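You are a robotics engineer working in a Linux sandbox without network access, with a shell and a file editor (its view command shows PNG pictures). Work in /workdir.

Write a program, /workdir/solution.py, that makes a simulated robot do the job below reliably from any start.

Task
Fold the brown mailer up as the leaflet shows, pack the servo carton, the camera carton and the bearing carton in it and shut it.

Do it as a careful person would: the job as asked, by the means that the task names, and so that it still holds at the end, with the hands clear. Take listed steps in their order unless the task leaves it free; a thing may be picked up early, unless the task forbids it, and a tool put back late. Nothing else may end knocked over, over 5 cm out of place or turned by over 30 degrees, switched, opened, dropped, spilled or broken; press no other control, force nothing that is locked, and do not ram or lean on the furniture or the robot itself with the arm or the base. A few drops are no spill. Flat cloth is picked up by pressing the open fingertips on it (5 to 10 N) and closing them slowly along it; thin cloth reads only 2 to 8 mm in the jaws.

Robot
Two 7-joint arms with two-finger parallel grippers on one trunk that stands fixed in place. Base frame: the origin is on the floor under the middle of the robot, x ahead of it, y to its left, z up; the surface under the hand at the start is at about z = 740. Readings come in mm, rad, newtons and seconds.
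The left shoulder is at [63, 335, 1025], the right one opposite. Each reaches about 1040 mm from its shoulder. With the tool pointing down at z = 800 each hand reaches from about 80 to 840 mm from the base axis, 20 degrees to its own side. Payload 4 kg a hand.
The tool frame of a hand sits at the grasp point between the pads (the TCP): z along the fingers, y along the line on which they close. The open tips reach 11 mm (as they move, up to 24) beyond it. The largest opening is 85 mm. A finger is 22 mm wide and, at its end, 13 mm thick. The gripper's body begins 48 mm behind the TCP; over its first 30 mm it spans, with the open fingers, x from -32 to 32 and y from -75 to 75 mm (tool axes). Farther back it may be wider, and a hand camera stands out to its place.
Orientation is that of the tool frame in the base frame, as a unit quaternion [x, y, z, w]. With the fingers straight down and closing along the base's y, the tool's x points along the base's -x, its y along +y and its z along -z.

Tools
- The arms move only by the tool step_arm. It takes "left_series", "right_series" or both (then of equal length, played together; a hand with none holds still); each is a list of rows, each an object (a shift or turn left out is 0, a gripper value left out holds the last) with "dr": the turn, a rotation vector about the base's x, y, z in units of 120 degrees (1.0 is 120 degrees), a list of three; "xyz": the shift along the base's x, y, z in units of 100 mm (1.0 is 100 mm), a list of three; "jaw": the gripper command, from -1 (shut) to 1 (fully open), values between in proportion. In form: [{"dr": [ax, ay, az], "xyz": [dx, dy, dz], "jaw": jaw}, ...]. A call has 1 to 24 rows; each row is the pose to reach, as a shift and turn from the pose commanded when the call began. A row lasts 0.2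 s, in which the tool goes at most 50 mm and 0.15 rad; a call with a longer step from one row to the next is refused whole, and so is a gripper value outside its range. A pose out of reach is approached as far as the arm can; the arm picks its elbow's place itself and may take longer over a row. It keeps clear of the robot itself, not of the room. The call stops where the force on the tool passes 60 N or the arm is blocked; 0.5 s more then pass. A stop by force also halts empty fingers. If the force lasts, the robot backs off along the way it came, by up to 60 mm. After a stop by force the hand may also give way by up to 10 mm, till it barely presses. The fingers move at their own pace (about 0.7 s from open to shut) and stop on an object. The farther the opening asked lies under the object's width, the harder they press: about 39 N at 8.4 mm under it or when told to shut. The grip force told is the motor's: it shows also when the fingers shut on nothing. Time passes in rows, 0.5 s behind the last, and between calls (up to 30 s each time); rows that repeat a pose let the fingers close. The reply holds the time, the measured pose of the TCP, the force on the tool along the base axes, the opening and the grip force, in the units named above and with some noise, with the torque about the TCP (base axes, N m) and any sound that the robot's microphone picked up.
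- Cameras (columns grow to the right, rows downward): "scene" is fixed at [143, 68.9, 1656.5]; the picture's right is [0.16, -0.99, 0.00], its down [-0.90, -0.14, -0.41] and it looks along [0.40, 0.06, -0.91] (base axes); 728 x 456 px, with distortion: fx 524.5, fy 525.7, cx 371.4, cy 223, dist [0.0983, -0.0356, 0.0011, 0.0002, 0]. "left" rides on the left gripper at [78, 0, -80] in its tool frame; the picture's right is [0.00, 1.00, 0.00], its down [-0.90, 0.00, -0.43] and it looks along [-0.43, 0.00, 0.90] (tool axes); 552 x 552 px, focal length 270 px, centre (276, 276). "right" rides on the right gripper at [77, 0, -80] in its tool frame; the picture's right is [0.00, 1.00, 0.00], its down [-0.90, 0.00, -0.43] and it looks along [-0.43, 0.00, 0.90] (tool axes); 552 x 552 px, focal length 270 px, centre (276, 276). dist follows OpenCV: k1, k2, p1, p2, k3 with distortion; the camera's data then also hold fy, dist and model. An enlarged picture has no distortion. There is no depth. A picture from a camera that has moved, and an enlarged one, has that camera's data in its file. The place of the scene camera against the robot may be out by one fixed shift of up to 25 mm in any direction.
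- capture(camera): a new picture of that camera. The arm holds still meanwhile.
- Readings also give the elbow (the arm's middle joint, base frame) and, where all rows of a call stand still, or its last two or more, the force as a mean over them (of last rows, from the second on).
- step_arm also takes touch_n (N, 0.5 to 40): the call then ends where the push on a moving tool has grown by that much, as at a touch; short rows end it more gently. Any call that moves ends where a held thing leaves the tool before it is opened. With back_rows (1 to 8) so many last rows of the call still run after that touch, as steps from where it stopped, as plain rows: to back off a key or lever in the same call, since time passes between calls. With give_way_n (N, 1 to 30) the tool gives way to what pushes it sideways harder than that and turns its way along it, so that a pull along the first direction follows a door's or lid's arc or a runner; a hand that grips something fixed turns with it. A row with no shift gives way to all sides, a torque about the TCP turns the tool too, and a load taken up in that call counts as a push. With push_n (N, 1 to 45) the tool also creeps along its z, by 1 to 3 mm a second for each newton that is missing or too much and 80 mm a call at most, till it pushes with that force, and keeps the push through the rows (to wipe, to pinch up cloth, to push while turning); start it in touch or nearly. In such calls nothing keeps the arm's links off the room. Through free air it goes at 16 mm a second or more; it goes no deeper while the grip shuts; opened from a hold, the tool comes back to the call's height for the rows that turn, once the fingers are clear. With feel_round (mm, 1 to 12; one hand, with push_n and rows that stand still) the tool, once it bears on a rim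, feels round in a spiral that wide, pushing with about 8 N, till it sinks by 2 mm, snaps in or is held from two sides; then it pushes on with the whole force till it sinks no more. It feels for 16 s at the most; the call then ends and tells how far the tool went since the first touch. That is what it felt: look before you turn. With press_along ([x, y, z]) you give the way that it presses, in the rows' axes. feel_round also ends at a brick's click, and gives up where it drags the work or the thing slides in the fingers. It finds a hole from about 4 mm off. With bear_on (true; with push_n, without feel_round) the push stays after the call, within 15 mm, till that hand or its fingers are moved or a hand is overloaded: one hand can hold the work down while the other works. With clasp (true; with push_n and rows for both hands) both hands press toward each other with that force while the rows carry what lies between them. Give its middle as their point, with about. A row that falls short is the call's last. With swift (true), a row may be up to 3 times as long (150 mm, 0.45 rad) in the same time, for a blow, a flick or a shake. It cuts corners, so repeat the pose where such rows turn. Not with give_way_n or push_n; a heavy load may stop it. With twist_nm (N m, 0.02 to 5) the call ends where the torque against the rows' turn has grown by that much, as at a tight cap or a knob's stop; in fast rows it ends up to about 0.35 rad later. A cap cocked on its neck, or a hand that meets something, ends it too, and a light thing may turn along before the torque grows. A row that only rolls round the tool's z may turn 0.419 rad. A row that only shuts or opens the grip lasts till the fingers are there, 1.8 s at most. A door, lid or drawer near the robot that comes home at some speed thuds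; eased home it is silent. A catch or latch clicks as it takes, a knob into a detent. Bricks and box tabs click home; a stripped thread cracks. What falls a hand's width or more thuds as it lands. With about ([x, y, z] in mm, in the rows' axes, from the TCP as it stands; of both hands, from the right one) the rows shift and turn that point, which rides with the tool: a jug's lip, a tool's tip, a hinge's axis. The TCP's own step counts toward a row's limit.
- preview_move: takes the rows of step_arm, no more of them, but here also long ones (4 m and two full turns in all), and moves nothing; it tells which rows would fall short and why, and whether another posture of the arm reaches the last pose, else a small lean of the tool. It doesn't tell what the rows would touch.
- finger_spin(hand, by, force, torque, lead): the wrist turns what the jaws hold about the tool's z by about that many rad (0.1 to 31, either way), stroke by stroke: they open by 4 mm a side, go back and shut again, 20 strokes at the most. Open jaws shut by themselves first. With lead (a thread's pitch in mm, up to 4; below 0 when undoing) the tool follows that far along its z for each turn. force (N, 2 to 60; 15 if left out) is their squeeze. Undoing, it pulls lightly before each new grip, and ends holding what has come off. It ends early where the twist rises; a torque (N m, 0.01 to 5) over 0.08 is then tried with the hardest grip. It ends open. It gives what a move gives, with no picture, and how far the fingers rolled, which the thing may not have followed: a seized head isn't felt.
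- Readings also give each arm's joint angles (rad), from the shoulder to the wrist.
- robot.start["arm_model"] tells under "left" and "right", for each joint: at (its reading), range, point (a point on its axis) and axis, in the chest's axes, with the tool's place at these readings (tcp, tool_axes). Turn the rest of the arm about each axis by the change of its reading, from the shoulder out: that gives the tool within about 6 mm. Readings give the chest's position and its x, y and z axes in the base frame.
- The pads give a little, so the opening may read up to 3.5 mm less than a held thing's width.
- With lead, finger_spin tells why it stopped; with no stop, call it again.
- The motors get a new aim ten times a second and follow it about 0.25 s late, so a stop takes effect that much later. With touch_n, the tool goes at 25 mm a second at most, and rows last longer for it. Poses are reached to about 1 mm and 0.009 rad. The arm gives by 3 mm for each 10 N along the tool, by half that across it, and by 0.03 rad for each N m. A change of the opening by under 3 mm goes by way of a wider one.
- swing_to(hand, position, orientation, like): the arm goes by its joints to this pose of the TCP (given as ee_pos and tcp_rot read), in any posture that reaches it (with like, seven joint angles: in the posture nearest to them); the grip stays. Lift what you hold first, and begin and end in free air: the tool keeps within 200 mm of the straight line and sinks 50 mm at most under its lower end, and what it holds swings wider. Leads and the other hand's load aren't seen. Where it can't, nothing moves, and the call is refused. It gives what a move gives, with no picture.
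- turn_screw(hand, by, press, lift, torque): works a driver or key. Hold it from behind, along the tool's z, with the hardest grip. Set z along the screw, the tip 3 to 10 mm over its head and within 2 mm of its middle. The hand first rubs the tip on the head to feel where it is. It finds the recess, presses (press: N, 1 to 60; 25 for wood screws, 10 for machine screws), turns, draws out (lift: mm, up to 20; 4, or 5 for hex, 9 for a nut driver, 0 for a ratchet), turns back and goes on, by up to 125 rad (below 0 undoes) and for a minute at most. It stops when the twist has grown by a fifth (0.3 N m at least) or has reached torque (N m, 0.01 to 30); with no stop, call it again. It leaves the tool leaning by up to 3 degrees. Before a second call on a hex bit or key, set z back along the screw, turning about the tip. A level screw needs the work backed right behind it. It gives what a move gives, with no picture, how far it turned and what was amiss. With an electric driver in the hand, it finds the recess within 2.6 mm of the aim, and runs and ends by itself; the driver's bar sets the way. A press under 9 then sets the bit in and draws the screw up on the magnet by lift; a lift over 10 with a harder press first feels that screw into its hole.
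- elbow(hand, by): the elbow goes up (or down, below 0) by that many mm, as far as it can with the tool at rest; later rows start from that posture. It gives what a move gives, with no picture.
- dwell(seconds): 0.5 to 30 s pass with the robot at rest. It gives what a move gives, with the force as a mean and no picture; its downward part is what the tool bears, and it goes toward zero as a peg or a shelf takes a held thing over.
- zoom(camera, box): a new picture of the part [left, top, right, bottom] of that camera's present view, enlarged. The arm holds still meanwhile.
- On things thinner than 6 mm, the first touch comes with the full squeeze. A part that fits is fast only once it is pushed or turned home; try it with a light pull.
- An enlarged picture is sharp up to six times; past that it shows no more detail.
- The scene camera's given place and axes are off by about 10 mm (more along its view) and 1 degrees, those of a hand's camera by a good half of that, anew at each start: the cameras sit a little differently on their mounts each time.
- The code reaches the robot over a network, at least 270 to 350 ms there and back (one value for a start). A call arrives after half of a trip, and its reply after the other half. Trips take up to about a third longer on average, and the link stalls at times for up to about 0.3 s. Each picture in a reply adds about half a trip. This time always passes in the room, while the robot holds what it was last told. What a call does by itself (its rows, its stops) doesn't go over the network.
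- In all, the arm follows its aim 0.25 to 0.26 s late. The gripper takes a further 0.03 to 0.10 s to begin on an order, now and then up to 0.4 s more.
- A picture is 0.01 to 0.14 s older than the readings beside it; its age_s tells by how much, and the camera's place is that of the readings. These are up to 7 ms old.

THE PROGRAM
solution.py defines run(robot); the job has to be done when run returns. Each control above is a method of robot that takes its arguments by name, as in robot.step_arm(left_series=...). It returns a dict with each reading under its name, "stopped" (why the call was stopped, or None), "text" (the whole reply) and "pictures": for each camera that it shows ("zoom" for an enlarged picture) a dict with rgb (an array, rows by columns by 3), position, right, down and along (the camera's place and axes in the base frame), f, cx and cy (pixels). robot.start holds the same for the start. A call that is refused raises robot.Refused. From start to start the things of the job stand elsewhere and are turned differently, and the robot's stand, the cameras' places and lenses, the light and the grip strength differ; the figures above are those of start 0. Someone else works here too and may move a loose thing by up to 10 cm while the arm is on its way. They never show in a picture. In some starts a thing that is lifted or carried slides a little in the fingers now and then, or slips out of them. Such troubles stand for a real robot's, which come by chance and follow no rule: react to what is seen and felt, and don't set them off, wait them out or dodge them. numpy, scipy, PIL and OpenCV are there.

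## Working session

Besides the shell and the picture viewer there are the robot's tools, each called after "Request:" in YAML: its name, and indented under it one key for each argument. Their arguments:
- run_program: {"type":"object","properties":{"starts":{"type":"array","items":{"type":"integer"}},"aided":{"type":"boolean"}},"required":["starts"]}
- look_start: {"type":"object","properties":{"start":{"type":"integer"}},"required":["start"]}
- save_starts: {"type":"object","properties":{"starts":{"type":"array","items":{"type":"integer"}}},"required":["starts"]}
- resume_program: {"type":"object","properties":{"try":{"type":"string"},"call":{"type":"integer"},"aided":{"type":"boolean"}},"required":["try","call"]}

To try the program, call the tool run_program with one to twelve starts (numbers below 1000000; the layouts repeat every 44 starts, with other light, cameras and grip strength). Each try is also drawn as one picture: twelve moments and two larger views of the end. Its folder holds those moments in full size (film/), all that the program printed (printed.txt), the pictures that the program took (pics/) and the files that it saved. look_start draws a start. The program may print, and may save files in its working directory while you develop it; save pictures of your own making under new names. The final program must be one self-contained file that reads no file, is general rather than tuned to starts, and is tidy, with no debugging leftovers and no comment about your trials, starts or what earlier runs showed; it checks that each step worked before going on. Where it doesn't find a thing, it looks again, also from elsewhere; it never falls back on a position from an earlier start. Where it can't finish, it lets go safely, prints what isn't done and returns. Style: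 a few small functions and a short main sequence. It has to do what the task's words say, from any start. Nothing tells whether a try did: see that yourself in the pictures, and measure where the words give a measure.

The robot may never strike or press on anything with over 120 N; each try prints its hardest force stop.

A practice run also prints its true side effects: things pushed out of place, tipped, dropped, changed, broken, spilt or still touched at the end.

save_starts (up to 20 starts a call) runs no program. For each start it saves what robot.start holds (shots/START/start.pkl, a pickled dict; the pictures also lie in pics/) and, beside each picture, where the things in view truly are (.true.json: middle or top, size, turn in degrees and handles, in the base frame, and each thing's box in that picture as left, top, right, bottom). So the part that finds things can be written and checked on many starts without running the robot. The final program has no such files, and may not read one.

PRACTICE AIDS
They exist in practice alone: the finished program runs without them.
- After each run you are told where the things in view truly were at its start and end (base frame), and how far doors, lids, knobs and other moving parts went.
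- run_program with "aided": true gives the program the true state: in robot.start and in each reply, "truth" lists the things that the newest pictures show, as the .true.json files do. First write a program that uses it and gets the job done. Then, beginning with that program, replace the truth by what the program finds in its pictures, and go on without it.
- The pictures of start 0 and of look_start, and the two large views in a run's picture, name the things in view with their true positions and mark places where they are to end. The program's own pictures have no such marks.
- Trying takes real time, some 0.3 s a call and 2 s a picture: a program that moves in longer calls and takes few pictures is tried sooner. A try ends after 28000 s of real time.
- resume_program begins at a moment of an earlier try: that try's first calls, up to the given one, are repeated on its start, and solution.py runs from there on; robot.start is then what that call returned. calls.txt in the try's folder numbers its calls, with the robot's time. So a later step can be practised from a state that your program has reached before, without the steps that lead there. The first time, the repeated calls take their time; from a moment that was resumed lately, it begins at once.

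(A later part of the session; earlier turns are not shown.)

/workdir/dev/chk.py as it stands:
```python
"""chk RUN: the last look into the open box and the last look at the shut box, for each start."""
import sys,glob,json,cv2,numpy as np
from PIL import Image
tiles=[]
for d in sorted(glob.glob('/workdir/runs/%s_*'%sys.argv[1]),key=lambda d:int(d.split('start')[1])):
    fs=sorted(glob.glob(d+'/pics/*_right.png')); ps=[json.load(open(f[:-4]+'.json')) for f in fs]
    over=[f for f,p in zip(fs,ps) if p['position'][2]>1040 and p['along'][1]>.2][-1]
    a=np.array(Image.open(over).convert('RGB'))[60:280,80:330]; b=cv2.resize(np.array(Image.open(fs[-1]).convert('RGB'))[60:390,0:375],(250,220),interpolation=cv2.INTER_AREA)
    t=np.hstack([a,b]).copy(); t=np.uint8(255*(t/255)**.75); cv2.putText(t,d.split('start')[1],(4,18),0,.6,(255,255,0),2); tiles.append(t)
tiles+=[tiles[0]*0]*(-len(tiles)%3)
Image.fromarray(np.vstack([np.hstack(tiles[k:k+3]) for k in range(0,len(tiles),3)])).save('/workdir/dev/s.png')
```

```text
truly, parts that move: brown mailer left back ear turns from 90 (shut) to 0 (open) degrees: 0 at the start, -1 to 147 on the way, 90.9 at the end; brown mailer left lid wing turns from 90 (shut) to 0 (open) degrees: 0 at the start, 0 to 162 on the way, 89.1 at the end; brown mailer left outer wall turns from 90 (shut) to 0 (open) degrees: -0 at the start, -0.1 to 90.5 on the way, 89.5 at the end; brown mailer left wall top turns from 90 (shut) to 0 (open) degrees: -0 at the start, -3.6 to 89.8 on the way, 88.5 at the end; brown mailer left inner wall turns from 90 (shut) to 0 (open) degrees: -0 at the start, -0 to 126.3 on the way, 90.8 at the end; brown mailer back wall turns from 90 (shut) to 0 (open) degrees: -0 at the start, -0.1 to 92.4 on the way, 91.2 at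 the end; brown mailer lid turns from 90 (shut) to 0 (open) degrees: -0 at the start, -0 to 90.5 on the way, 90.3 at the end; brown mailer tuck flap turns from 90 (shut) to 0 (open) degrees: -0 at the start, -36.5 to 114.6 on the way, 89.3 at the end
The mailer is folded, packed and shut.

start 169: the program ran to its end; ended at 1338 s after 615 calls; force stops 0; side effects: none; picture: runs/077_start169/film.png
truly, at the start (base frame, mm): brown mailer middle [304.0, 188.0, 741.0], turned -106.0 degrees; servo carton middle [375.0, -76.0, 750.0], turned -46.0 degrees; brown mailer inside top [307.0, 187.0, 742.0], turned -106.0 degrees; camera carton middle [503.0, -65.0, 748.0], turned 155.0 degrees; bearing carton middle [659.0, -49.0, 748.0], turned 178.0 degrees; blue plug middle [478.0, -285.0, 745.0], turned -90.0 degrees; brown mailer right lid wing middle [432.0, 47.0, 741.0], turned to 0.0 degrees (shut 90.0, open 0.0); brown mailer left lid wing middle [487.0, 239.0, 741.0], turned to 0.0 degrees (shut 90.0, open 0.0); gear cover middle [488.0, 528.0, 756.0], turned -90.0 degrees; brown mailer left back ear middle [410.0, 268.0, 741.0], turned to 0.0 degrees (shut 90.0, open 0.0); blue plug middle [478.0, -345.0, 745.0], turned -90.0 degrees; brown mailer left inner wall middle [354.0, 363.0, 741.0], turned to -0.0 degrees (shut 90.0, open 0.0); brown mailer left wall top middle [345.0, 332.0, 741.0], turned to -0.0 degrees (shut 90.0, open 0.0); blue lead middle [371.0, -315.0, 742.0]; brown mailer left outer wall middle [336.0, 301.0, 741.0], turned to -0.0 degrees (shut 90.0, open 0.0); brown mailer tuck flap middle [533.0, 122.0, 741.0], turned to -0.0 degrees (shut 90.0, open 0.0)
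truly, at the end (base frame, mm): brown mailer middle [496.0, 193.0, 741.0], turned -82.0 degrees; pin cap middle [360.0, 518.0, 752.0], turned 90.0 degrees; pin cap middle [295.0, 518.0, 752.0], turned 90.0 degrees; gear arm middle [360.0, 595.0, 757.0], turned -90.0 degrees; gear cover middle [488.0, 528.0, 756.0], turned -90.0 degrees; parts board middle [410.0, 570.0, 747.0], turned -90.0 degrees; claw link middle [295.0, 595.0, 757.0], turned -90.0 degrees; brown mailer left wall top middle [485.0, 276.0, 802.0], turned to 87.3 degrees (shut 90.0, open 0.0); right claw finger middle [482.0, 612.0, 764.0], turned -90.0 degrees; brown mailer right wall top middle [508.0, 109.0, 802.0], turned to 86.4 degrees (shut 90.0, open 0.0); brown mailer left front ear middle [456.0, 272.0, 770.0], turned to 89.4 degrees (shut 90.0, open 0.0); brown mailer left outer wall middle [485.0, 279.0, 772.0], turned to 89.5 degrees (shut 90.0, open 0.0); brown mailer left lid wing middle [487.0, 270.0, 777.0], turned to 89.0 degrees (shut 90.0, open 0.0); brown mailer left inner wall middle [485.0, 273.0, 773.0], turned to 92.0 degrees (shut 90.0, open 0.0); brown mailer right front ear middle [479.0, 105.0, 770.0], turned to 89.4 degrees (shut 90.0, open 0.0); blue plug middle [478.0, -285.0, 745.0], turned -90.0 degrees
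truly, parts that move: brown mailer right lid wing turns from 90 (shut) to 0 (open) degrees: 0 at the start, 0 to 162.2 on the way, 89.3 at the end; brown mailer left lid wing turns from 90 (shut) to 0 (open) degrees: 0 at the start, 0 to 161.1 on the way, 89 at the end; brown mailer left back ear turns from 90 (shut) to 0 (open) degrees: 0 at the start, -1.2 to 145.9 on the way, 89.4 at the end; brown mailer left inner wall turns from 90 (shut) to 0 (open) degrees: -0 at the start, -0 to 127.9 on the way, 92 at the end; brown mailer left wall top turns from 90 (shut) to 0 (open) degrees: -0 at the start, -3.2 to 88.1 on the way, 87.3 at the end; brown mailer left outer wall turns from 90 (shut) to 0 (open) degrees: -0 at the start, -0 to 90.6 on the way, 89.5 at the end; brown mailer tuck flap turns from 90 (shut) to 0 (open) degrees: -0 at the start, -37.9 to 114.3 on the way, 88.4 at the end; brown mailer right inner wall turns from 90 (shut) to 0 (open) degrees: -0 at the start, -0 to 127.3 on the way, 92.9 at the end
The mailer is folded, packed and shut.

start 171: the program ran to its end; ended at 1334 s after 598 calls; force stops 0; side effects: none; picture: runs/077_start171/film.png
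truly, at the start (base frame, mm): brown mailer middle [408.0, 140.0, 741.0], turned -153.0 degrees; servo carton middle [351.0, -115.0, 750.0], turned 115.0 degrees; brown mailer inside top [409.0, 137.0, 742.0], turned -153.0 degrees; camera carton middle [620.0, -114.0, 748.0], turned 79.0 degrees; bearing carton middle [501.0, -204.0, 748.0], turned 131.0 degrees; brown mailer front wall middle [371.0, 213.0, 741.0], turned to 0.0 degrees (shut 90.0, open 0.0); brown mailer left outer wall middle [512.0, 194.0, 741.0], turned to -0.0 degrees (shut 90.0, open 0.0); brown mailer left front ear middle [466.0, 260.0, 741.0], turned to -0.0 degrees (shut 90.0, open 0.0); brown mailer back wall middle [445.0, 68.0, 741.0], turned to -0.0 degrees (shut 90.0, open 0.0); brown mailer right lid wing middle [393.0, -49.0, 741.0], turned to 0.0 degrees (shut 90.0, open 0.0); brown mailer tuck flap middle [516.0, -72.0, 741.0], turned to -0.0 degrees (shut 90.0, open 0.0); brown mailer left wall top middle [542.0, 209.0, 741.0], turned to -0.0 degrees (shut 90.0, open 0.0); brown mailer left back ear middle [539.0, 118.0, 741.0], turned to 0.0 degrees (shut 90.0, open 0.0); brown mailer right front ear middle [276.0, 163.0, 741.0], turned to -0.0 degrees (shut 90.0, open 0.0); brown mailer right outer wall middle [303.0, 87.0, 741.0], turned to -0.0 degrees (shut 90.0, open 0.0); brown mailer left inner wall middle [570.0, 224.0, 741.0], turned to -0.0 degrees (shut 90.0, open 0.0)
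truly, at the end (base frame, mm): brown mailer middle [477.0, 153.0, 741.0], turned -78.0 degrees; pin cap middle [345.0, 468.0, 752.0], turned 90.0 degrees; pin cap middle [410.0, 468.0, 752.0], turned 90.0 degrees; claw link middle [345.0, 545.0, 757.0], turned -90.0 degrees; gear arm middle [410.0, 545.0, 757.0], turned -90.0 degrees; parts board middle [460.0, 520.0, 747.0], turned -90.0 degrees; brown mailer right wall top middle [494.0, 70.0, 802.0], turned to 86.7 degrees (shut 90.0, open 0.0); gear cover middle [538.0, 478.0, 756.0], turned -90.0 degrees; brown mailer right front ear middle [466.0, 64.0, 770.0], turned to 89.4 degrees (shut 90.0, open 0.0); right claw finger middle [532.0, 562.0, 764.0], turned -90.0 degrees; brown mailer right lid wing middle [492.0, 78.0, 779.0], turned to 90.9 degrees (shut 90.0, open 0.0); brown mailer right outer wall middle [495.0, 67.0, 772.0], turned to 89.6 degrees (shut 90.0, open 0.0); brown mailer right inner wall middle [493.0, 73.0, 773.0], turned to 92.6 degrees (shut 90.0, open 0.0); brown mailer left wall top middle [460.0, 236.0, 802.0], turned to 86.8 degrees (shut 90.0, open 0.0); brown mailer lid middle [477.0, 153.0, 802.0], turned to 89.1 degrees (shut 90.0, open 0.0); brown mailer tuck flap middle [429.0, 143.0, 774.0], turned to 90.5 degrees (shut 90.0, open 0.0)
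truly, parts that move: brown mailer front wall turns from 90 (shut) to 0 (open) degrees: 0 at the start, 0 to 142 on the way, 89.2 at the end; brown mailer left outer wall turns from 90 (shut) to 0 (open) degrees: -0 at the start, -0.1 to 90.6 on the way, 89.6 at the end; brown mailer left front ear turns from 90 (shut) to 0 (open) degrees: -0 at the start, -7.4 to 151.7 on the way, 89.4 at the end; brown mailer back wall turns from 90 (shut) to 0 (open) degrees: -0 at the start, -0.1 to 92.4 on the way, 91.1 at the end; brown mailer right lid wing turns from 90 (shut) to 0 (open) degrees: 0 at the start, 0 to 163.8 on the way, 90.9 at the end; brown mailer tuck flap turns from 90 (shut) to 0 (open) degrees: -0 at the start, -35.5 to 114.5 on the way, 90.5 at the end; brown mailer left wall top turns from 90 (shut) to 0 (open) degrees: -0 at the start, -3.1 to 87.7 on the way, 86.8 at the end; brown mailer left back ear turns from 90 (shut) to 0 (open) degrees: 0 at the start, -1.1 to 146.1 on the way, 91.2 at the end
The mailer is folded, packed and shut.

start 172: the program ran to its end; ended at 1397 s after 648 calls; force stops 0; side effects: none; picture: runs/077_start172/film.png
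truly, at the start (base frame, mm): brown mailer middle [414.0, 84.0, 741.0], turned -71.0 degrees; servo carton middle [384.0, -111.0, 750.0], turned -22.0 degrees; brown mailer inside top [418.0, 85.0, 742.0], turned -71.0 degrees; camera carton middle [666.0, -98.0, 748.0], turned -101.0 degrees; bearing carton middle [603.0, -172.0, 748.0], turned 38.0 degrees; blue plug middle [579.0, -385.0, 745.0], turned -90.0 degrees; brown mailer right inner wall middle [474.0, -89.0, 741.0], turned to -0.0 degrees (shut 90.0, open 0.0); blue lead middle [471.0, -415.0, 742.0]; brown mailer right wall top middle [464.0, -58.0, 741.0], turned to -0.0 degrees (shut 90.0, open 0.0); brown mailer back wall middle [492.0, 111.0, 741.0], turned to -0.0 degrees (shut 90.0, open 0.0); blue plug middle [579.0, -445.0, 745.0], turned -90.0 degrees; brown mailer left back ear middle [455.0, 211.0, 741.0], turned to 0.0 degrees (shut 90.0, open 0.0); brown mailer left outer wall middle [376.0, 195.0, 741.0], turned to -0.0 degrees (shut 90.0, open 0.0); brown mailer right outer wall middle [453.0, -27.0, 741.0], turned to -0.0 degrees (shut 90.0, open 0.0); brown mailer left wall top middle [365.0, 226.0, 741.0], turned to -0.0 degrees (shut 90.0, open 0.0); brown mailer right front ear middle [374.0, -43.0, 741.0], turned to -0.0 degrees (shut 90.0, open 0.0)
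truly, at the end (base frame, mm): brown mailer middle [466.0, 142.0, 741.0], turned -79.0 degrees; claw link middle [395.0, 495.0, 757.0], turned -90.0 degrees; pin cap middle [395.0, 418.0, 752.0], turned 90.0 degrees; gear arm middle [460.0, 495.0, 757.0], turned -90.0 degrees; pin cap middle [460.0, 418.0, 752.0], turned 90.0 degrees; brown mailer right wall top middle [483.0, 59.0, 802.0], turned to 84.1 degrees (shut 90.0, open 0.0); brown mailer right front ear middle [454.0, 54.0, 770.0], turned to 89.4 degrees (shut 90.0, open 0.0); parts board middle [510.0, 470.0, 747.0], turned -90.0 degrees; brown mailer right lid wing middle [482.0, 66.0, 778.0], turned to 89.9 degrees (shut 90.0, open 0.0); brown mailer right outer wall middle [483.0, 56.0, 772.0], turned to 89.6 degrees (shut 90.0, open 0.0); brown mailer right inner wall middle [482.0, 62.0, 773.0], turned to 95.2 degrees (shut 90.0, open 0.0); brown mailer left wall top middle [450.0, 225.0, 802.0], turned to 88.9 degrees (shut 90.0, open 0.0); right claw finger middle [582.0, 512.0, 764.0], turned -90.0 degrees; brown mailer lid middle [467.0, 142.0, 800.0], turned to 91.1 degrees (shut 90.0, open 0.0); brown mailer front wall middle [416.0, 132.0, 771.0], turned to 89.4 degrees (shut 90.0, open 0.0); gear cover middle [588.0, 428.0, 756.0], turned -90.0 degrees
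truly, parts that move: brown mailer right inner wall turns from 90 (shut) to 0 (open) degrees: -0 at the start, -0 to 124.5 on the way, 95.2 at the end; brown mailer right wall top turns from 90 (shut) to 0 (open) degrees: -0 at the start, -3.6 to 91.2 on the way, 84.1 at the end; brown mailer back wall turns from 90 (shut) to 0 (open) degrees: -0 at the start, -0.1 to 92.4 on the way, 91 at the end; brown mailer left back ear turns from 90 (shut) to 0 (open) degrees: 0 at the start, -1 to 148 on the way, 90.2 at the end; brown mailer left outer wall turns from 90 (shut) to 0 (open) degrees: -0 at the start, -0.1 to 90.5 on the way, 89.5 at the end; brown mailer right outer wall turns from 90 (shut) to 0 (open) degrees: -0 at the start, -2.2 to 90.5 on the way, 89.6 at the end; brown mailer left wall top turns from 90 (shut) to 0 (open) degrees: -0 at the start, -3.6 to 89.7 on the way, 88.9 at the end; brown mailer right front ear turns from 90 (shut) to 0 (open) degrees: -0 at the start, -13.2 to 154 on the way, 89.4 at the end
put_in: the servo carton is not in the fingers
The mailer is folded, packed and shut.

start 173: the program ran to its end; ended at 1348 s after 626 calls; force stops 0; side effects: none; picture: runs/077_start173/film.png
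truly, at the start (base frame, mm): brown mailer middle [518.0, 130.0, 741.0], turned -77.0 degrees; servo carton middle [605.0, -131.0, 750.0], turned 56.0 degrees; brown mailer inside top [522.0, 131.0, 742.0], turned -77.0 degrees; camera carton middle [410.0, -104.0, 748.0], turned 172.0 degrees; bearing carton middle [728.0, -119.0, 748.0], turned -6.0 degrees; brown mailer left back ear middle [571.0, 253.0, 741.0], turned to 0.0 degrees (shut 90.0, open 0.0); brown mailer left lid wing middle [653.0, 265.0, 741.0], turned to 0.0 degrees (shut 90.0, open 0.0); brown mailer left outer wall middle [491.0, 245.0, 741.0], turned to -0.0 degrees (shut 90.0, open 0.0); brown mailer left wall top middle [483.0, 277.0, 741.0], turned to -0.0 degrees (shut 90.0, open 0.0); brown mailer left inner wall middle [476.0, 308.0, 741.0], turned to -0.0 degrees (shut 90.0, open 0.0); brown mailer back wall middle [597.0, 149.0, 741.0], turned to -0.0 degrees (shut 90.0, open 0.0); pin cap middle [510.0, 418.0, 752.0], turned 90.0 degrees; gear cover middle [638.0, 428.0, 756.0], turned -90.0 degrees; brown mailer lid middle [675.0, 168.0, 741.0], turned to -0.0 degrees (shut 90.0, open 0.0); brown mailer left front ear middle [416.0, 216.0, 741.0], turned to -0.0 degrees (shut 90.0, open 0.0); pin cap middle [445.0, 418.0, 752.0], turned 90.0 degrees
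truly, at the end (base frame, mm): brown mailer middle [473.0, 141.0, 741.0], turned -79.0 degrees; claw link middle [445.0, 495.0, 757.0], turned -90.0 degrees; pin cap middle [445.0, 418.0, 752.0], turned 90.0 degrees; brown mailer right wall top middle [490.0, 58.0, 802.0], turned to 88.4 degrees (shut 90.0, open 0.0); gear arm middle [510.0, 495.0, 757.0], turned -90.0 degrees; brown mailer right front ear middle [463.0, 52.0, 769.0], turned to 89.5 degrees (shut 90.0, open 0.0); pin cap middle [510.0, 418.0, 752.0], turned 90.0 degrees; brown mailer right outer wall middle [491.0, 55.0, 772.0], turned to 89.5 degrees (shut 90.0, open 0.0); brown mailer right lid wing middle [491.0, 66.0, 778.0], turned to 90.9 degrees (shut 90.0, open 0.0); brown mailer right inner wall middle [490.0, 61.0, 772.0], turned to 90.9 degrees (shut 90.0, open 0.0); parts board middle [560.0, 470.0, 747.0], turned -90.0 degrees; brown mailer left wall top middle [457.0, 223.0, 802.0], turned to 86.3 degrees (shut 90.0, open 0.0); brown mailer lid middle [475.0, 141.0, 800.0], turned to 92.6 degrees (shut 90.0, open 0.0); brown mailer front wall middle [424.0, 131.0, 771.0], turned to 91.1 degrees (shut 90.0, open 0.0); brown mailer tuck flap middle [426.0, 131.0, 771.0], turned to 86.9 degrees (shut 90.0, open 0.0); brown mailer left outer wall middle [456.0, 226.0, 772.0], turned to 89.6 degrees (shut 90.0, open 0.0)
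truly, parts that move: brown mailer left back ear turns from 90 (shut) to 0 (open) degrees: 0 at the start, -1 to 146.8 on the way, 91.2 at the end; brown mailer left lid wing turns from 90 (shut) to 0 (open) degrees: 0 at the start, 0 to 163.8 on the way, 90.3 at the end; brown mailer left outer wall turns from 90 (shut) to 0 (open) degrees: -0 at the start, -0.1 to 90.6 on the way, 89.6 at the end; brown mailer left wall top turns from 90 (shut) to 0 (open) degrees: -0 at the start, -3 to 87.9 on the way, 86.3 at the end; brown mailer left inner wall turns from 90 (shut) to 0 (open) degrees: -0 at the start, -0 to 124.9 on the way, 93 at the end; brown mailer back wall turns from 90 (shut) to 0 (open) degrees: -0 at the start, -0.1 to 92.4 on the way, 89.3 at the end; brown mailer lid turns from 90 (shut) to 0 (open) degrees: -0 at the start, -0.6 to 92.7 on the way, 92.6 at the end; brown mailer left front ear turns from 90 (shut) to 0 (open) degrees: -0 at the start, -8.5 to 151 on the way, 89.5 at the end
The mailer is folded, packed and shut.

start 174: the program ran to its end; ended at 1292 s after 602 calls; force stops 0; side effects: none; picture: runs/077_start174/film.png
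truly, at the start (base frame, mm): brown mailer middle [404.0, 188.0, 741.0], turned -149.0 degrees; servo carton middle [348.0, -33.0, 750.0], turned -175.0 degrees; brown mailer inside top [406.0, 184.0, 742.0], turned -149.0 degrees; camera carton middle [495.0, -200.0, 748.0], turned 40.0 degrees; bearing carton middle [624.0, -100.0, 748.0], turned -43.0 degrees; brown mailer left outer wall middle [505.0, 248.0, 741.0], turned to -0.0 degrees (shut 90.0, open 0.0); brown mailer left wall top middle [533.0, 265.0, 741.0], turned to -0.0 degrees (shut 90.0, open 0.0); brown mailer left back ear middle [537.0, 174.0, 741.0], turned to 0.0 degrees (shut 90.0, open 0.0); brown mailer left front ear middle [455.0, 311.0, 741.0], turned to -0.0 degrees (shut 90.0, open 0.0); brown mailer left inner wall middle [561.0, 282.0, 741.0], turned to -0.0 degrees (shut 90.0, open 0.0); blue plug middle [528.0, -335.0, 745.0], turned -90.0 degrees; brown mailer back wall middle [446.0, 118.0, 741.0], turned to -0.0 degrees (shut 90.0, open 0.0); brown mailer front wall middle [363.0, 257.0, 741.0], turned to 0.0 degrees (shut 90.0, open 0.0); brown mailer left lid wing middle [573.0, 100.0, 741.0], turned to 0.0 degrees (shut 90.0, open 0.0); brown mailer tuck flap middle [527.0, -16.0, 741.0], turned to -0.0 degrees (shut 90.0, open 0.0); blue lead middle [421.0, -365.0, 742.0]
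truly, at the end (base frame, mm): brown mailer middle [474.0, 153.0, 741.0], turned -77.0 degrees; pin cap middle [345.0, 468.0, 752.0], turned 90.0 degrees; pin cap middle [410.0, 468.0, 752.0], turned 90.0 degrees; claw link middle [345.0, 545.0, 757.0], turned -90.0 degrees; gear arm middle [410.0, 545.0, 757.0], turned -90.0 degrees; parts board middle [460.0, 520.0, 747.0], turned -90.0 degrees; brown mailer right wall top middle [493.0, 71.0, 802.0], turned to 86.0 degrees (shut 90.0, open 0.0); gear cover middle [538.0, 478.0, 756.0], turned -90.0 degrees; brown mailer right front ear middle [464.0, 65.0, 770.0], turned to 89.4 degrees (shut 90.0, open 0.0); right claw finger middle [532.0, 562.0, 764.0], turned -90.0 degrees; brown mailer right outer wall middle [493.0, 68.0, 772.0], turned to 89.6 degrees (shut 90.0, open 0.0); brown mailer right lid wing middle [491.0, 79.0, 778.0], turned to 91.2 degrees (shut 90.0, open 0.0); brown mailer right inner wall middle [492.0, 74.0, 773.0], turned to 93.3 degrees (shut 90.0, open 0.0); brown mailer left wall top middle [455.0, 236.0, 802.0], turned to 89.3 degrees (shut 90.0, open 0.0); brown mailer left outer wall middle [455.0, 239.0, 772.0], turned to 89.6 degrees (shut 90.0, open 0.0); brown mailer left front ear middle [427.0, 229.0, 770.0], turned to 89.4 degrees (shut 90.0, open 0.0)
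truly, parts that move: brown mailer left outer wall turns from 90 (shut) to 0 (open) degrees: -0 at the start, -0.1 to 90.5 on the way, 89.6 at the end; brown mailer left wall top turns from 90 (shut) to 0 (open) degrees: -0 at the start, -3.3 to 90.1 on the way, 89.3 at the end; brown mailer left back ear turns from 90 (shut) to 0 (open) degrees: 0 at the start, -0.9 to 145.3 on the way, 90.1 at the end; brown mailer left front ear turns from 90 (shut) to 0 (open) degrees: -0 at the start, -11.5 to 148.4 on the way, 89.4 at the end; brown mailer left inner wall turns from 90 (shut) to 0 (open) degrees: -0 at the start, -0 to 126.9 on the way, 90 at the end; brown mailer back wall turns from 90 (shut) to 0 (open) degrees: -0 at the start, -0.1 to 92.4 on the way, 91.2 at the end; brown mailer front wall turns from 90 (shut) to 0 (open) degrees: 0 at the start, 0 to 143.9 on the way, 89.2 at the end; brown mailer left lid wing turns from 90 (shut) to 0 (open) degrees: 0 at the start, 0 to 162 on the way, 89.9 at the end
The mailer is folded, packed and shut.

start 175: the program ran to its end; ended at 1454 s after 683 calls; force stops 0; side effects: none; picture: runs/077_start175/film.png
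truly, at the start (base frame, mm): brown mailer middle [438.0, 196.0, 741.0], turned -77.0 degrees; servo carton middle [563.0, -21.0, 750.0], turned -115.0 degrees; brown mailer inside top [442.0, 197.0, 742.0], turned -77.0 degrees; camera carton middle [697.0, 122.0, 748.0], turned -16.0 degrees; bearing carton middle [671.0, 12.0, 748.0], turned -73.0 degrees; brown mailer left lid wing middle [573.0, 330.0, 741.0], turned to 0.0 degrees (shut 90.0, open 0.0); brown mailer left back ear middle [492.0, 318.0, 741.0], turned to 0.0 degrees (shut 90.0, open 0.0); brown mailer left inner wall middle [396.0, 374.0, 741.0], turned to -0.0 degrees (shut 90.0, open 0.0); brown mailer left wall top middle [404.0, 342.0, 741.0], turned to -0.0 degrees (shut 90.0, open 0.0); pin cap middle [510.0, 568.0, 752.0], turned 90.0 degrees; brown mailer left outer wall middle [411.0, 310.0, 741.0], turned to -0.0 degrees (shut 90.0, open 0.0); brown mailer lid middle [596.0, 233.0, 741.0], turned to -0.0 degrees (shut 90.0, open 0.0); pin cap middle [445.0, 568.0, 752.0], turned 90.0 degrees; gear cover middle [638.0, 578.0, 756.0], turned -90.0 degrees; brown mailer back wall middle [518.0, 215.0, 741.0], turned to -0.0 degrees (shut 90.0, open 0.0); brown mailer tuck flap middle [670.0, 251.0, 741.0], turned to -0.0 degrees (shut 90.0, open 0.0)
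truly, at the end (base frame, mm): brown mailer middle [497.0, 191.0, 741.0], turned -82.0 degrees; pin cap middle [445.0, 568.0, 752.0], turned 90.0 degrees; brown mailer left wall top middle [485.0, 274.0, 802.0], turned to 87.7 degrees (shut 90.0, open 0.0); pin cap middle [510.0, 568.0, 752.0], turned 90.0 degrees; claw link middle [445.0, 645.0, 757.0], turned -90.0 degrees; brown mailer right wall top middle [509.0, 107.0, 802.0], turned to 86.3 degrees (shut 90.0, open 0.0); brown mailer left front ear middle [456.0, 270.0, 770.0], turned to 89.4 degrees (shut 90.0, open 0.0); brown mailer left outer wall middle [484.0, 277.0, 772.0], turned to 89.5 degrees (shut 90.0, open 0.0); brown mailer left lid wing middle [486.0, 268.0, 778.0], turned to 89.5 degrees (shut 90.0, open 0.0); brown mailer left inner wall middle [485.0, 271.0, 773.0], turned to 91.7 degrees (shut 90.0, open 0.0); brown mailer right front ear middle [481.0, 103.0, 770.0], turned to 89.4 degrees (shut 90.0, open 0.0); gear arm middle [510.0, 645.0, 757.0], turned -90.0 degrees; brown mailer right outer wall middle [510.0, 105.0, 772.0], turned to 89.6 degrees (shut 90.0, open 0.0); brown mailer right lid wing middle [509.0, 115.0, 778.0], turned to 91.6 degrees (shut 90.0, open 0.0); brown mailer right inner wall middle [509.0, 111.0, 773.0], turned to 93.0 degrees (shut 90.0, open 0.0); blue lead middle [521.0, -265.0, 742.0]
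truly, parts that move: brown mailer left lid wing turns from 90 (shut) to 0 (open) degrees: 0 at the start, 0 to 162.5 on the way, 89.5 at the end; brown mailer left back ear turns from 90 (shut) to 0 (open) degrees: 0 at the start, -1 to 148.6 on the way, 91.2 at the end; brown mailer left inner wall turns from 90 (shut) to 0 (open) degrees: -0 at the start, -0 to 126.8 on the way, 91.7 at the end; brown mailer left wall top turns from 90 (shut) to 0 (open) degrees: -0 at the start, -3.4 to 88.4 on the way, 87.7 at the end; brown mailer left outer wall turns from 90 (shut) to 0 (open) degrees: -0 at the start, -0 to 90.5 on the way, 89.5 at the end; brown mailer lid turns from 90 (shut) to 0 (open) degrees: -0 at the start, -0.1 to 90.9 on the way, 90.8 at the end; brown mailer back wall turns from 90 (shut) to 0 (open) degrees: -0 at the start, -0.1 to 92.4 on the way, 91 at the end; brown mailer tuck flap turns from 90 (shut) to 0 (open) degrees: -0 at the start, -36.2 to 113.5 on the way, 88.7 at the end
put_in: the bearing carton is not in the fingers
The mailer is folded, packed and shut.
```

```bash
cd /workdir; for d in runs/077*; do echo $d; for c in servo camera bearing; do awk '/STEP 16/{f=1} /STEP 21/{f=0} f' $d/log.txt | grep "carton $c" | tail -1 | sed -E 's/.*array//' | cut -c1-120; done; done; W=200 dev/lg 077 'FAILED|STOP|PULL|LOWER'; python3 dev/chk.py 077
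```

```text
runs/077_start135
([ 13. , -44.7,  13. ]), 0)
([14.8, 40.8, 10. ]), 0)
([13.1, -0.7, 10. ]), 0)
runs/077_start160
([ 14.9, -46.5,  13. ]), 0)
([16.7, 41.3, 10. ]), 0)
([12. , -5.8, 10. ]), 0)
runs/077_start164
([ 15.2, -44.9,  13. ]), 0)
([14. , 43.4, 10. ]), 0)
([16.9, -1.7, 10. ]), 0)
runs/077_start166
([ 14.9, -43.7,  13. ]), 0)
([10.4, 42.8, 10. ]), 0)
([15.5, -4. , 10. ]), 0)
runs/077_start167
([ 15.6, -43.6,  13. ]), 0)
([15.2, 43.7, 10. ]), 0)
([15.3, -0.5, 10. ]), 0)
runs/077_start168
([ 15.2, -44.1,  13. ]), 0)
([12.3, 43.4, 10. ]), 0)
([14.1, -1. , 10. ]), 0)
runs/077_start169
([ 12. , -44.1,  13. ]), 0)
([14.3, 44.4, 10. ]), 0)
([15.8, -2.2, 10. ]), 0)
runs/077_start171
([ 12.8, -45.7,  13. ]), 0)
([13.1, 42.2, 10. ]), 0)
([15.2, -5.3, 10. ]), 0)
runs/077_start172
([ 16.3, -40.7,  13. ]), 0)
([14.7, 45.9, 10. ]), 0)
([13.3, -0. , 10. ]), 0)
runs/077_start173
([ 16.1, -44.3,  13. ]), 0)
([15.4, 43.7, 10. ]), 0)
([14.7, -3.1, 10. ]), 0)
runs/077_start174
([ 14.4, -44.4,  13. ]), 0)
([15.2, 43.7, 10. ]), 0)
([14.8, -2.4, 10. ]), 0)
runs/077_start175
([ 14.3, -43.8,  13. ]), 0)
([15.9, 43. , 10. ]), 0)
([14. , -1.2, 10. ]), 0)
== 077_start135
#471 FAILED the bearing carton is not in the fingers [-21 232 139] F[-1  1  0] [ -97 -146   46] F[-1  1  0] [-66.  57. -95. 118.  53.  70. 119.] [  3.  64. -78. 115.  84.  72.  76.]
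== 077_start160
== 077_start164
== 077_start166
== 077_start167
== 077_start168
== 077_start169
== 077_start171
== 077_start172
#359 FAILED the servo carton is not in the fingers [-19 218 138] F[0 0 0] [-160 -249   50] F[0 0 0] [-66.  56. -95. 118.  53.  70. 118.] [-12.  63. -86. 133.  87.  72.  76.]
#479 STOP stopped in row 5 (right hand): the force on the tool changed by as much as was asked; the commanded  [-21 220 141] F[1 0 0] [16 -3 26] F[0 0 0]
#480 LOWER 2.9 over [16 -3 28] F[-1  1  0]
== 077_start173
== 077_start174
== 077_start175
#504 FAILED the bearing carton is not in the fingers [-18 219 140] F[0 1 0] [ -97 -148   46] F[-2  1  0] [-67.  58. -91. 108.  53.  74. 134.] [ 12.  66. -76. 103.  83.  74.  76.]
01:41
```

View /workdir/dev/s.png

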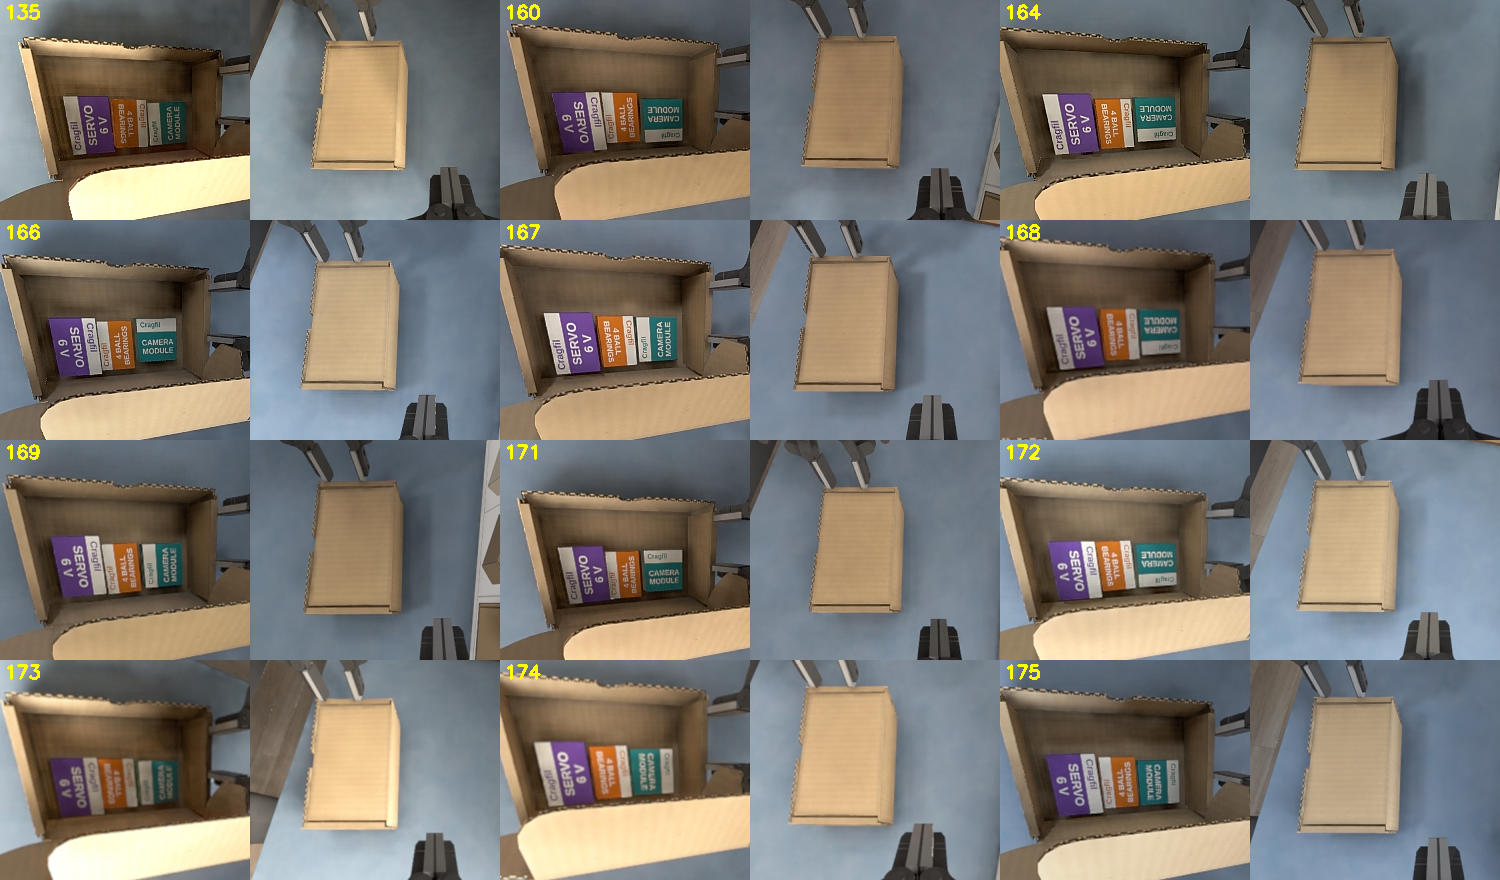

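```bash
cd /workdir; dev/mk final; cp solution.py dev/final_078.py; python3 -m pyflakes solution.py 2>&1 | head; grep -n -i -E "truth|debug|open\(|pickle|start [0-9]|trial[^ .]" solution.py | head -20; tail -5 solution.py
```

```text
1545 lines 01:41
python3.13: No module named pyflakes
863:    matched, doubt = fit(views, trial)
            del to_do[part]
    except Failed:
        print('Not done:', ', '.join(to_do))
    else:
        print('The mailer is folded, packed and shut.')
```

Request:
run_program:
  starts: [440,444,448,452,456,460,464,468,472,476,480,483]

```text
start 440: the program ran to its end; ended at 1308 s after 601 calls; force stops 0; side effects: none; picture: runs/078_start440/film.png
truly, at the start (base frame, mm): brown mailer middle [421.0, 215.0, 741.0], turned -74.0 degrees; servo carton middle [624.0, -18.0, 750.0], turned 59.0 degrees; brown mailer inside top [425.0, 216.0, 742.0], turned -74.0 degrees; camera carton middle [632.0, -144.0, 748.0], turned -15.0 degrees; bearing carton middle [488.0, -90.0, 748.0], turned -54.0 degrees; brown mailer left lid wing middle [549.0, 356.0, 741.0], turned to 0.0 degrees (shut 90.0, open 0.0); brown mailer left back ear middle [468.0, 340.0, 741.0], turned to 0.0 degrees (shut 90.0, open 0.0); brown mailer lid middle [576.0, 260.0, 741.0], turned to -0.0 degrees (shut 90.0, open 0.0); brown mailer back wall middle [499.0, 238.0, 741.0], turned to -0.0 degrees (shut 90.0, open 0.0); brown mailer left outer wall middle [388.0, 328.0, 741.0], turned to -0.0 degrees (shut 90.0, open 0.0); brown mailer left wall top middle [379.0, 360.0, 741.0], turned to -0.0 degrees (shut 90.0, open 0.0); pin cap middle [460.0, 518.0, 752.0], turned 90.0 degrees; brown mailer left inner wall middle [370.0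, 391.0, 741.0], turned to -0.0 degrees (shut 90.0, open 0.0); brown mailer tuck flap middle [650.0, 282.0, 741.0], turned to -0.0 degrees (shut 90.0, open 0.0); gear cover middle [588.0, 528.0, 756.0], turned -90.0 degrees; brown mailer right inner wall middle [472.0, 40.0, 741.0], turned to -0.0 degrees (shut 90.0, open 0.0)
truly, at the end (base frame, mm): brown mailer middle [497.0, 191.0, 741.0], turned -82.0 degrees; pin cap middle [395.0, 518.0, 752.0], turned 90.0 degrees; pin cap middle [460.0, 518.0, 752.0], turned 90.0 degrees; claw link middle [395.0, 595.0, 757.0], turned -90.0 degrees; gear arm middle [460.0, 595.0, 757.0], turned -90.0 degrees; brown mailer left wall top middle [484.0, 274.0, 802.0], turned to 87.6 degrees (shut 90.0, open 0.0); parts board middle [510.0, 570.0, 747.0], turned -90.0 degrees; brown mailer right wall top middle [509.0, 107.0, 802.0], turned to 85.9 degrees (shut 90.0, open 0.0); brown mailer left front ear middle [455.0, 270.0, 770.0], turned to 89.4 degrees (shut 90.0, open 0.0); brown mailer left outer wall middle [484.0, 277.0, 772.0], turned to 89.5 degrees (shut 90.0, open 0.0); brown mailer left lid wing middle [485.0, 267.0, 779.0], turned to 89.9 degrees (shut 90.0, open 0.0); brown mailer left inner wall middle [485.0, 271.0, 773.0], turned to 91.8 degrees (shut 90.0, open 0.0); brown mailer right outer wall middle [509.0, 104.0, 772.0], turned to 89.6 degrees (shut 90.0, open 0.0); gear cover middle [588.0, 528.0, 756.0], turned -90.0 degrees; brown mailer right lid wing middle [508.0, 115.0, 779.0], turned to 91.4 degrees (shut 90.0, open 0.0); brown mailer right inner wall middle [508.0, 110.0, 773.0], turned to 93.4 degrees (shut 90.0, open 0.0)
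truly, parts that move: brown mailer left lid wing turns from 90 (shut) to 0 (open) degrees: 0 at the start, 0 to 163.8 on the way, 89.9 at the end; brown mailer left back ear turns from 90 (shut) to 0 (open) degrees: 0 at the start, -1 to 149.4 on the way, 90.8 at the end; brown mailer lid turns from 90 (shut) to 0 (open) degrees: -0 at the start, -1.7 to 90.1 on the way, 89.7 at the end; brown mailer back wall turns from 90 (shut) to 0 (open) degrees: -0 at the start, -0.1 to 92.4 on the way, 91.2 at the end; brown mailer left outer wall turns from 90 (shut) to 0 (open) degrees: -0 at the start, -0 to 90.5 on the way, 89.5 at the end; brown mailer left wall top turns from 90 (shut) to 0 (open) degrees: -0 at the start, -3 to 88.4 on the way, 87.6 at the end; brown mailer left inner wall turns from 90 (shut) to 0 (open) degrees: -0 at the start, -0 to 127.1 on the way, 91.8 at the end; brown mailer tuck flap turns from 90 (shut) to 0 (open) degrees: -0 at the start, -37.3 to 112.9 on the way, 89.9 at the end
The mailer is folded, packed and shut.

start 444: the program ran to its end; ended at 1377 s after 618 calls; force stops 0; side effects: none; picture: runs/078_start444/film.png
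truly, at the start (base frame, mm): brown mailer middle [341.0, 227.0, 741.0], turned -120.0 degrees; servo carton middle [385.0, -72.0, 750.0], turned 44.0 degrees; brown mailer inside top [344.0, 225.0, 742.0], turned -120.0 degrees; camera carton middle [481.0, -74.0, 748.0], turned 68.0 degrees; bearing carton middle [609.0, -19.0, 748.0], turned -126.0 degrees; brown mailer left inner wall middle [433.0, 385.0, 741.0], turned to -0.0 degrees (shut 90.0, open 0.0); brown mailer left wall top middle [417.0, 357.0, 741.0], turned to -0.0 degrees (shut 90.0, open 0.0); gear cover middle [488.0, 528.0, 756.0], turned -90.0 degrees; brown mailer left outer wall middle [400.0, 329.0, 741.0], turned to -0.0 degrees (shut 90.0, open 0.0); brown mailer left back ear middle [464.0, 279.0, 741.0], turned to 0.0 degrees (shut 90.0, open 0.0); brown mailer left lid wing middle [531.0, 231.0, 741.0], turned to 0.0 degrees (shut 90.0, open 0.0); pin cap middle [360.0, 518.0, 752.0], turned 90.0 degrees; brown mailer left front ear middle [326.0, 360.0, 741.0], turned to -0.0 degrees (shut 90.0, open 0.0); blue plug middle [478.0, -285.0, 745.0], turned -90.0 degrees; brown mailer right lid wing middle [431.0, 59.0, 741.0], turned to 0.0 degrees (shut 90.0, open 0.0); parts board middle [410.0, 570.0, 747.0], turned -90.0 degrees
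truly, at the end (base frame, mm): brown mailer middle [473.0, 141.0, 741.0], turned -79.0 degrees; pin cap middle [360.0, 518.0, 752.0], turned 90.0 degrees; pin cap middle [295.0, 518.0, 752.0], turned 90.0 degrees; brown mailer right wall top middle [489.0, 58.0, 802.0], turned to 88.2 degrees (shut 90.0, open 0.0); gear arm middle [360.0, 595.0, 757.0], turned -90.0 degrees; gear cover middle [488.0, 528.0, 756.0], turned -90.0 degrees; parts board middle [410.0, 570.0, 747.0], turned -90.0 degrees; claw link middle [295.0, 595.0, 757.0], turned -90.0 degrees; brown mailer right front ear middle [461.0, 53.0, 770.0], turned to 89.4 degrees (shut 90.0, open 0.0); brown mailer right outer wall middle [489.0, 55.0, 772.0], turned to 89.5 degrees (shut 90.0, open 0.0); brown mailer right lid wing middle [489.0, 65.0, 778.0], turned to 90.4 degrees (shut 90.0, open 0.0); brown mailer right inner wall middle [488.0, 61.0, 772.0], turned to 91.1 degrees (shut 90.0, open 0.0); right claw finger middle [482.0, 612.0, 764.0], turned -90.0 degrees; brown mailer left wall top middle [456.0, 224.0, 802.0], turned to 88.7 degrees (shut 90.0, open 0.0); brown mailer lid middle [474.0, 141.0, 800.0], turned to 91.9 degrees (shut 90.0, open 0.0); brown mailer front wall middle [422.0, 131.0, 771.0], turned to 90.4 degrees (shut 90.0, open 0.0)
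truly, parts that move: brown mailer left inner wall turns from 90 (shut) to 0 (open) degrees: -0 at the start, -0 to 127.8 on the way, 90.6 at the end; brown mailer left wall top turns from 90 (shut) to 0 (open) degrees: -0 at the start, -2.6 to 89.9 on the way, 88.7 at the end; brown mailer left outer wall turns from 90 (shut) to 0 (open) degrees: -0 at the start, -0 to 90.5 on the way, 89.5 at the end; brown mailer left back ear turns from 90 (shut) to 0 (open) degrees: 0 at the start, -1 to 149 on the way, 90.9 at the end; brown mailer left lid wing turns from 90 (shut) to 0 (open) degrees: 0 at the start, 0 to 162.9 on the way, 90.1 at the end; brown mailer left front ear turns from 90 (shut) to 0 (open) degrees: -0 at the start, -12 to 151.6 on the way, 89.4 at the end; brown mailer right lid wing turns from 90 (shut) to 0 (open) degrees: 0 at the start, 0 to 163.3 on the way, 90.4 at the end; brown mailer back wall turns from 90 (shut) to 0 (open) degrees: -0 at the start, -0.1 to 142.4 on the way, 90 at the end
The mailer is folded, packed and shut.

start 448: the program ran to its end; ended at 1396 s after 636 calls; force stops 0; side effects: none; picture: runs/078_start448/film.png
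truly, at the start (base frame, mm): brown mailer middle [328.0, 199.0, 741.0], turned -113.0 degrees; servo carton middle [623.0, -79.0, 750.0], turned 13.0 degrees; brown mailer inside top [331.0, 198.0, 742.0], turned -113.0 degrees; camera carton middle [506.0, -87.0, 748.0], turned -2.0 degrees; bearing carton middle [594.0, -4.0, 748.0], turned 97.0 degrees; brown mailer left inner wall middle [399.0, 368.0, 741.0], turned to -0.0 degrees (shut 90.0, open 0.0); brown mailer left back ear middle [443.0, 266.0, 741.0], turned to 0.0 degrees (shut 90.0, open 0.0); brown mailer left wall top middle [386.0, 338.0, 741.0], turned to -0.0 degrees (shut 90.0, open 0.0); gear cover middle [488.0, 528.0, 756.0], turned -90.0 degrees; brown mailer left lid wing middle [516.0, 228.0, 741.0], turned to 0.0 degrees (shut 90.0, open 0.0); brown mailer left outer wall middle [373.0, 307.0, 741.0], turned to -0.0 degrees (shut 90.0, open 0.0); brown mailer right lid wing middle [439.0, 44.0, 741.0], turned to 0.0 degrees (shut 90.0, open 0.0); pin cap middle [360.0, 518.0, 752.0], turned 90.0 degrees; brown mailer right back ear middle [360.0, 70.0, 741.0], turned to 0.0 degrees (shut 90.0, open 0.0); leaflet middle [740.0, 181.0, 873.0], turned -91.0 degrees; brown mailer left front ear middle [295.0, 328.0, 741.0], turned to -0.0 degrees (shut 90.0, open 0.0)
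truly, at the end (base frame, mm): brown mailer middle [476.0, 147.0, 741.0], turned -82.0 degrees; pin cap middle [360.0, 518.0, 752.0], turned 90.0 degrees; pin cap middle [295.0, 518.0, 752.0], turned 90.0 degrees; brown mailer right wall top middle [488.0, 63.0, 802.0], turned to 86.0 degrees (shut 90.0, open 0.0); gear arm middle [360.0, 595.0, 757.0], turned -90.0 degrees; gear cover middle [488.0, 528.0, 756.0], turned -90.0 degrees; parts board middle [410.0, 570.0, 747.0], turned -90.0 degrees; claw link middle [295.0, 595.0, 757.0], turned -90.0 degrees; brown mailer right front ear middle [459.0, 59.0, 770.0], turned to 89.4 degrees (shut 90.0, open 0.0); brown mailer right outer wall middle [488.0, 61.0, 772.0], turned to 89.6 degrees (shut 90.0, open 0.0); brown mailer right lid wing middle [487.0, 71.0, 778.0], turned to 90.5 degrees (shut 90.0, open 0.0); brown mailer right inner wall middle [487.0, 67.0, 773.0], turned to 93.3 degrees (shut 90.0, open 0.0); right claw finger middle [482.0, 612.0, 764.0], turned -90.0 degrees; brown mailer left wall top middle [464.0, 231.0, 802.0], turned to 87.3 degrees (shut 90.0, open 0.0); brown mailer lid middle [476.0, 147.0, 800.0], turned to 91.1 degrees (shut 90.0, open 0.0); brown mailer front wall middle [425.0, 140.0, 771.0], turned to 89.4 degrees (shut 90.0, open 0.0)
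truly, parts that move: brown mailer left inner wall turns from 90 (shut) to 0 (open) degrees: -0 at the start, -0 to 127.5 on the way, 92.1 at the end; brown mailer left back ear turns from 90 (shut) to 0 (open) degrees: 0 at the start, -0.9 to 152.1 on the way, 91.1 at the end; brown mailer left wall top turns from 90 (shut) to 0 (open) degrees: -0 at the start, -3.3 to 88.9 on the way, 87.3 at the end; brown mailer left lid wing turns from 90 (shut) to 0 (open) degrees: 0 at the start, 0 to 166.1 on the way, 91.5 at the end; brown mailer left outer wall turns from 90 (shut) to 0 (open) degrees: -0 at the start, -0 to 90.6 on the way, 89.6 at the end; brown mailer right lid wing turns from 90 (shut) to 0 (open) degrees: 0 at the start, 0 to 163.9 on the way, 90.5 at the end; brown mailer right back ear turns from 90 (shut) to 0 (open) degrees: 0 at the start, -7.6 to 149.3 on the way, 89.5 at the end; brown mailer left front ear turns from 90 (shut) to 0 (open) degrees: -0 at the start, -12.4 to 147.9 on the way, 89.4 at the end
The mailer is folded, packed and shut.

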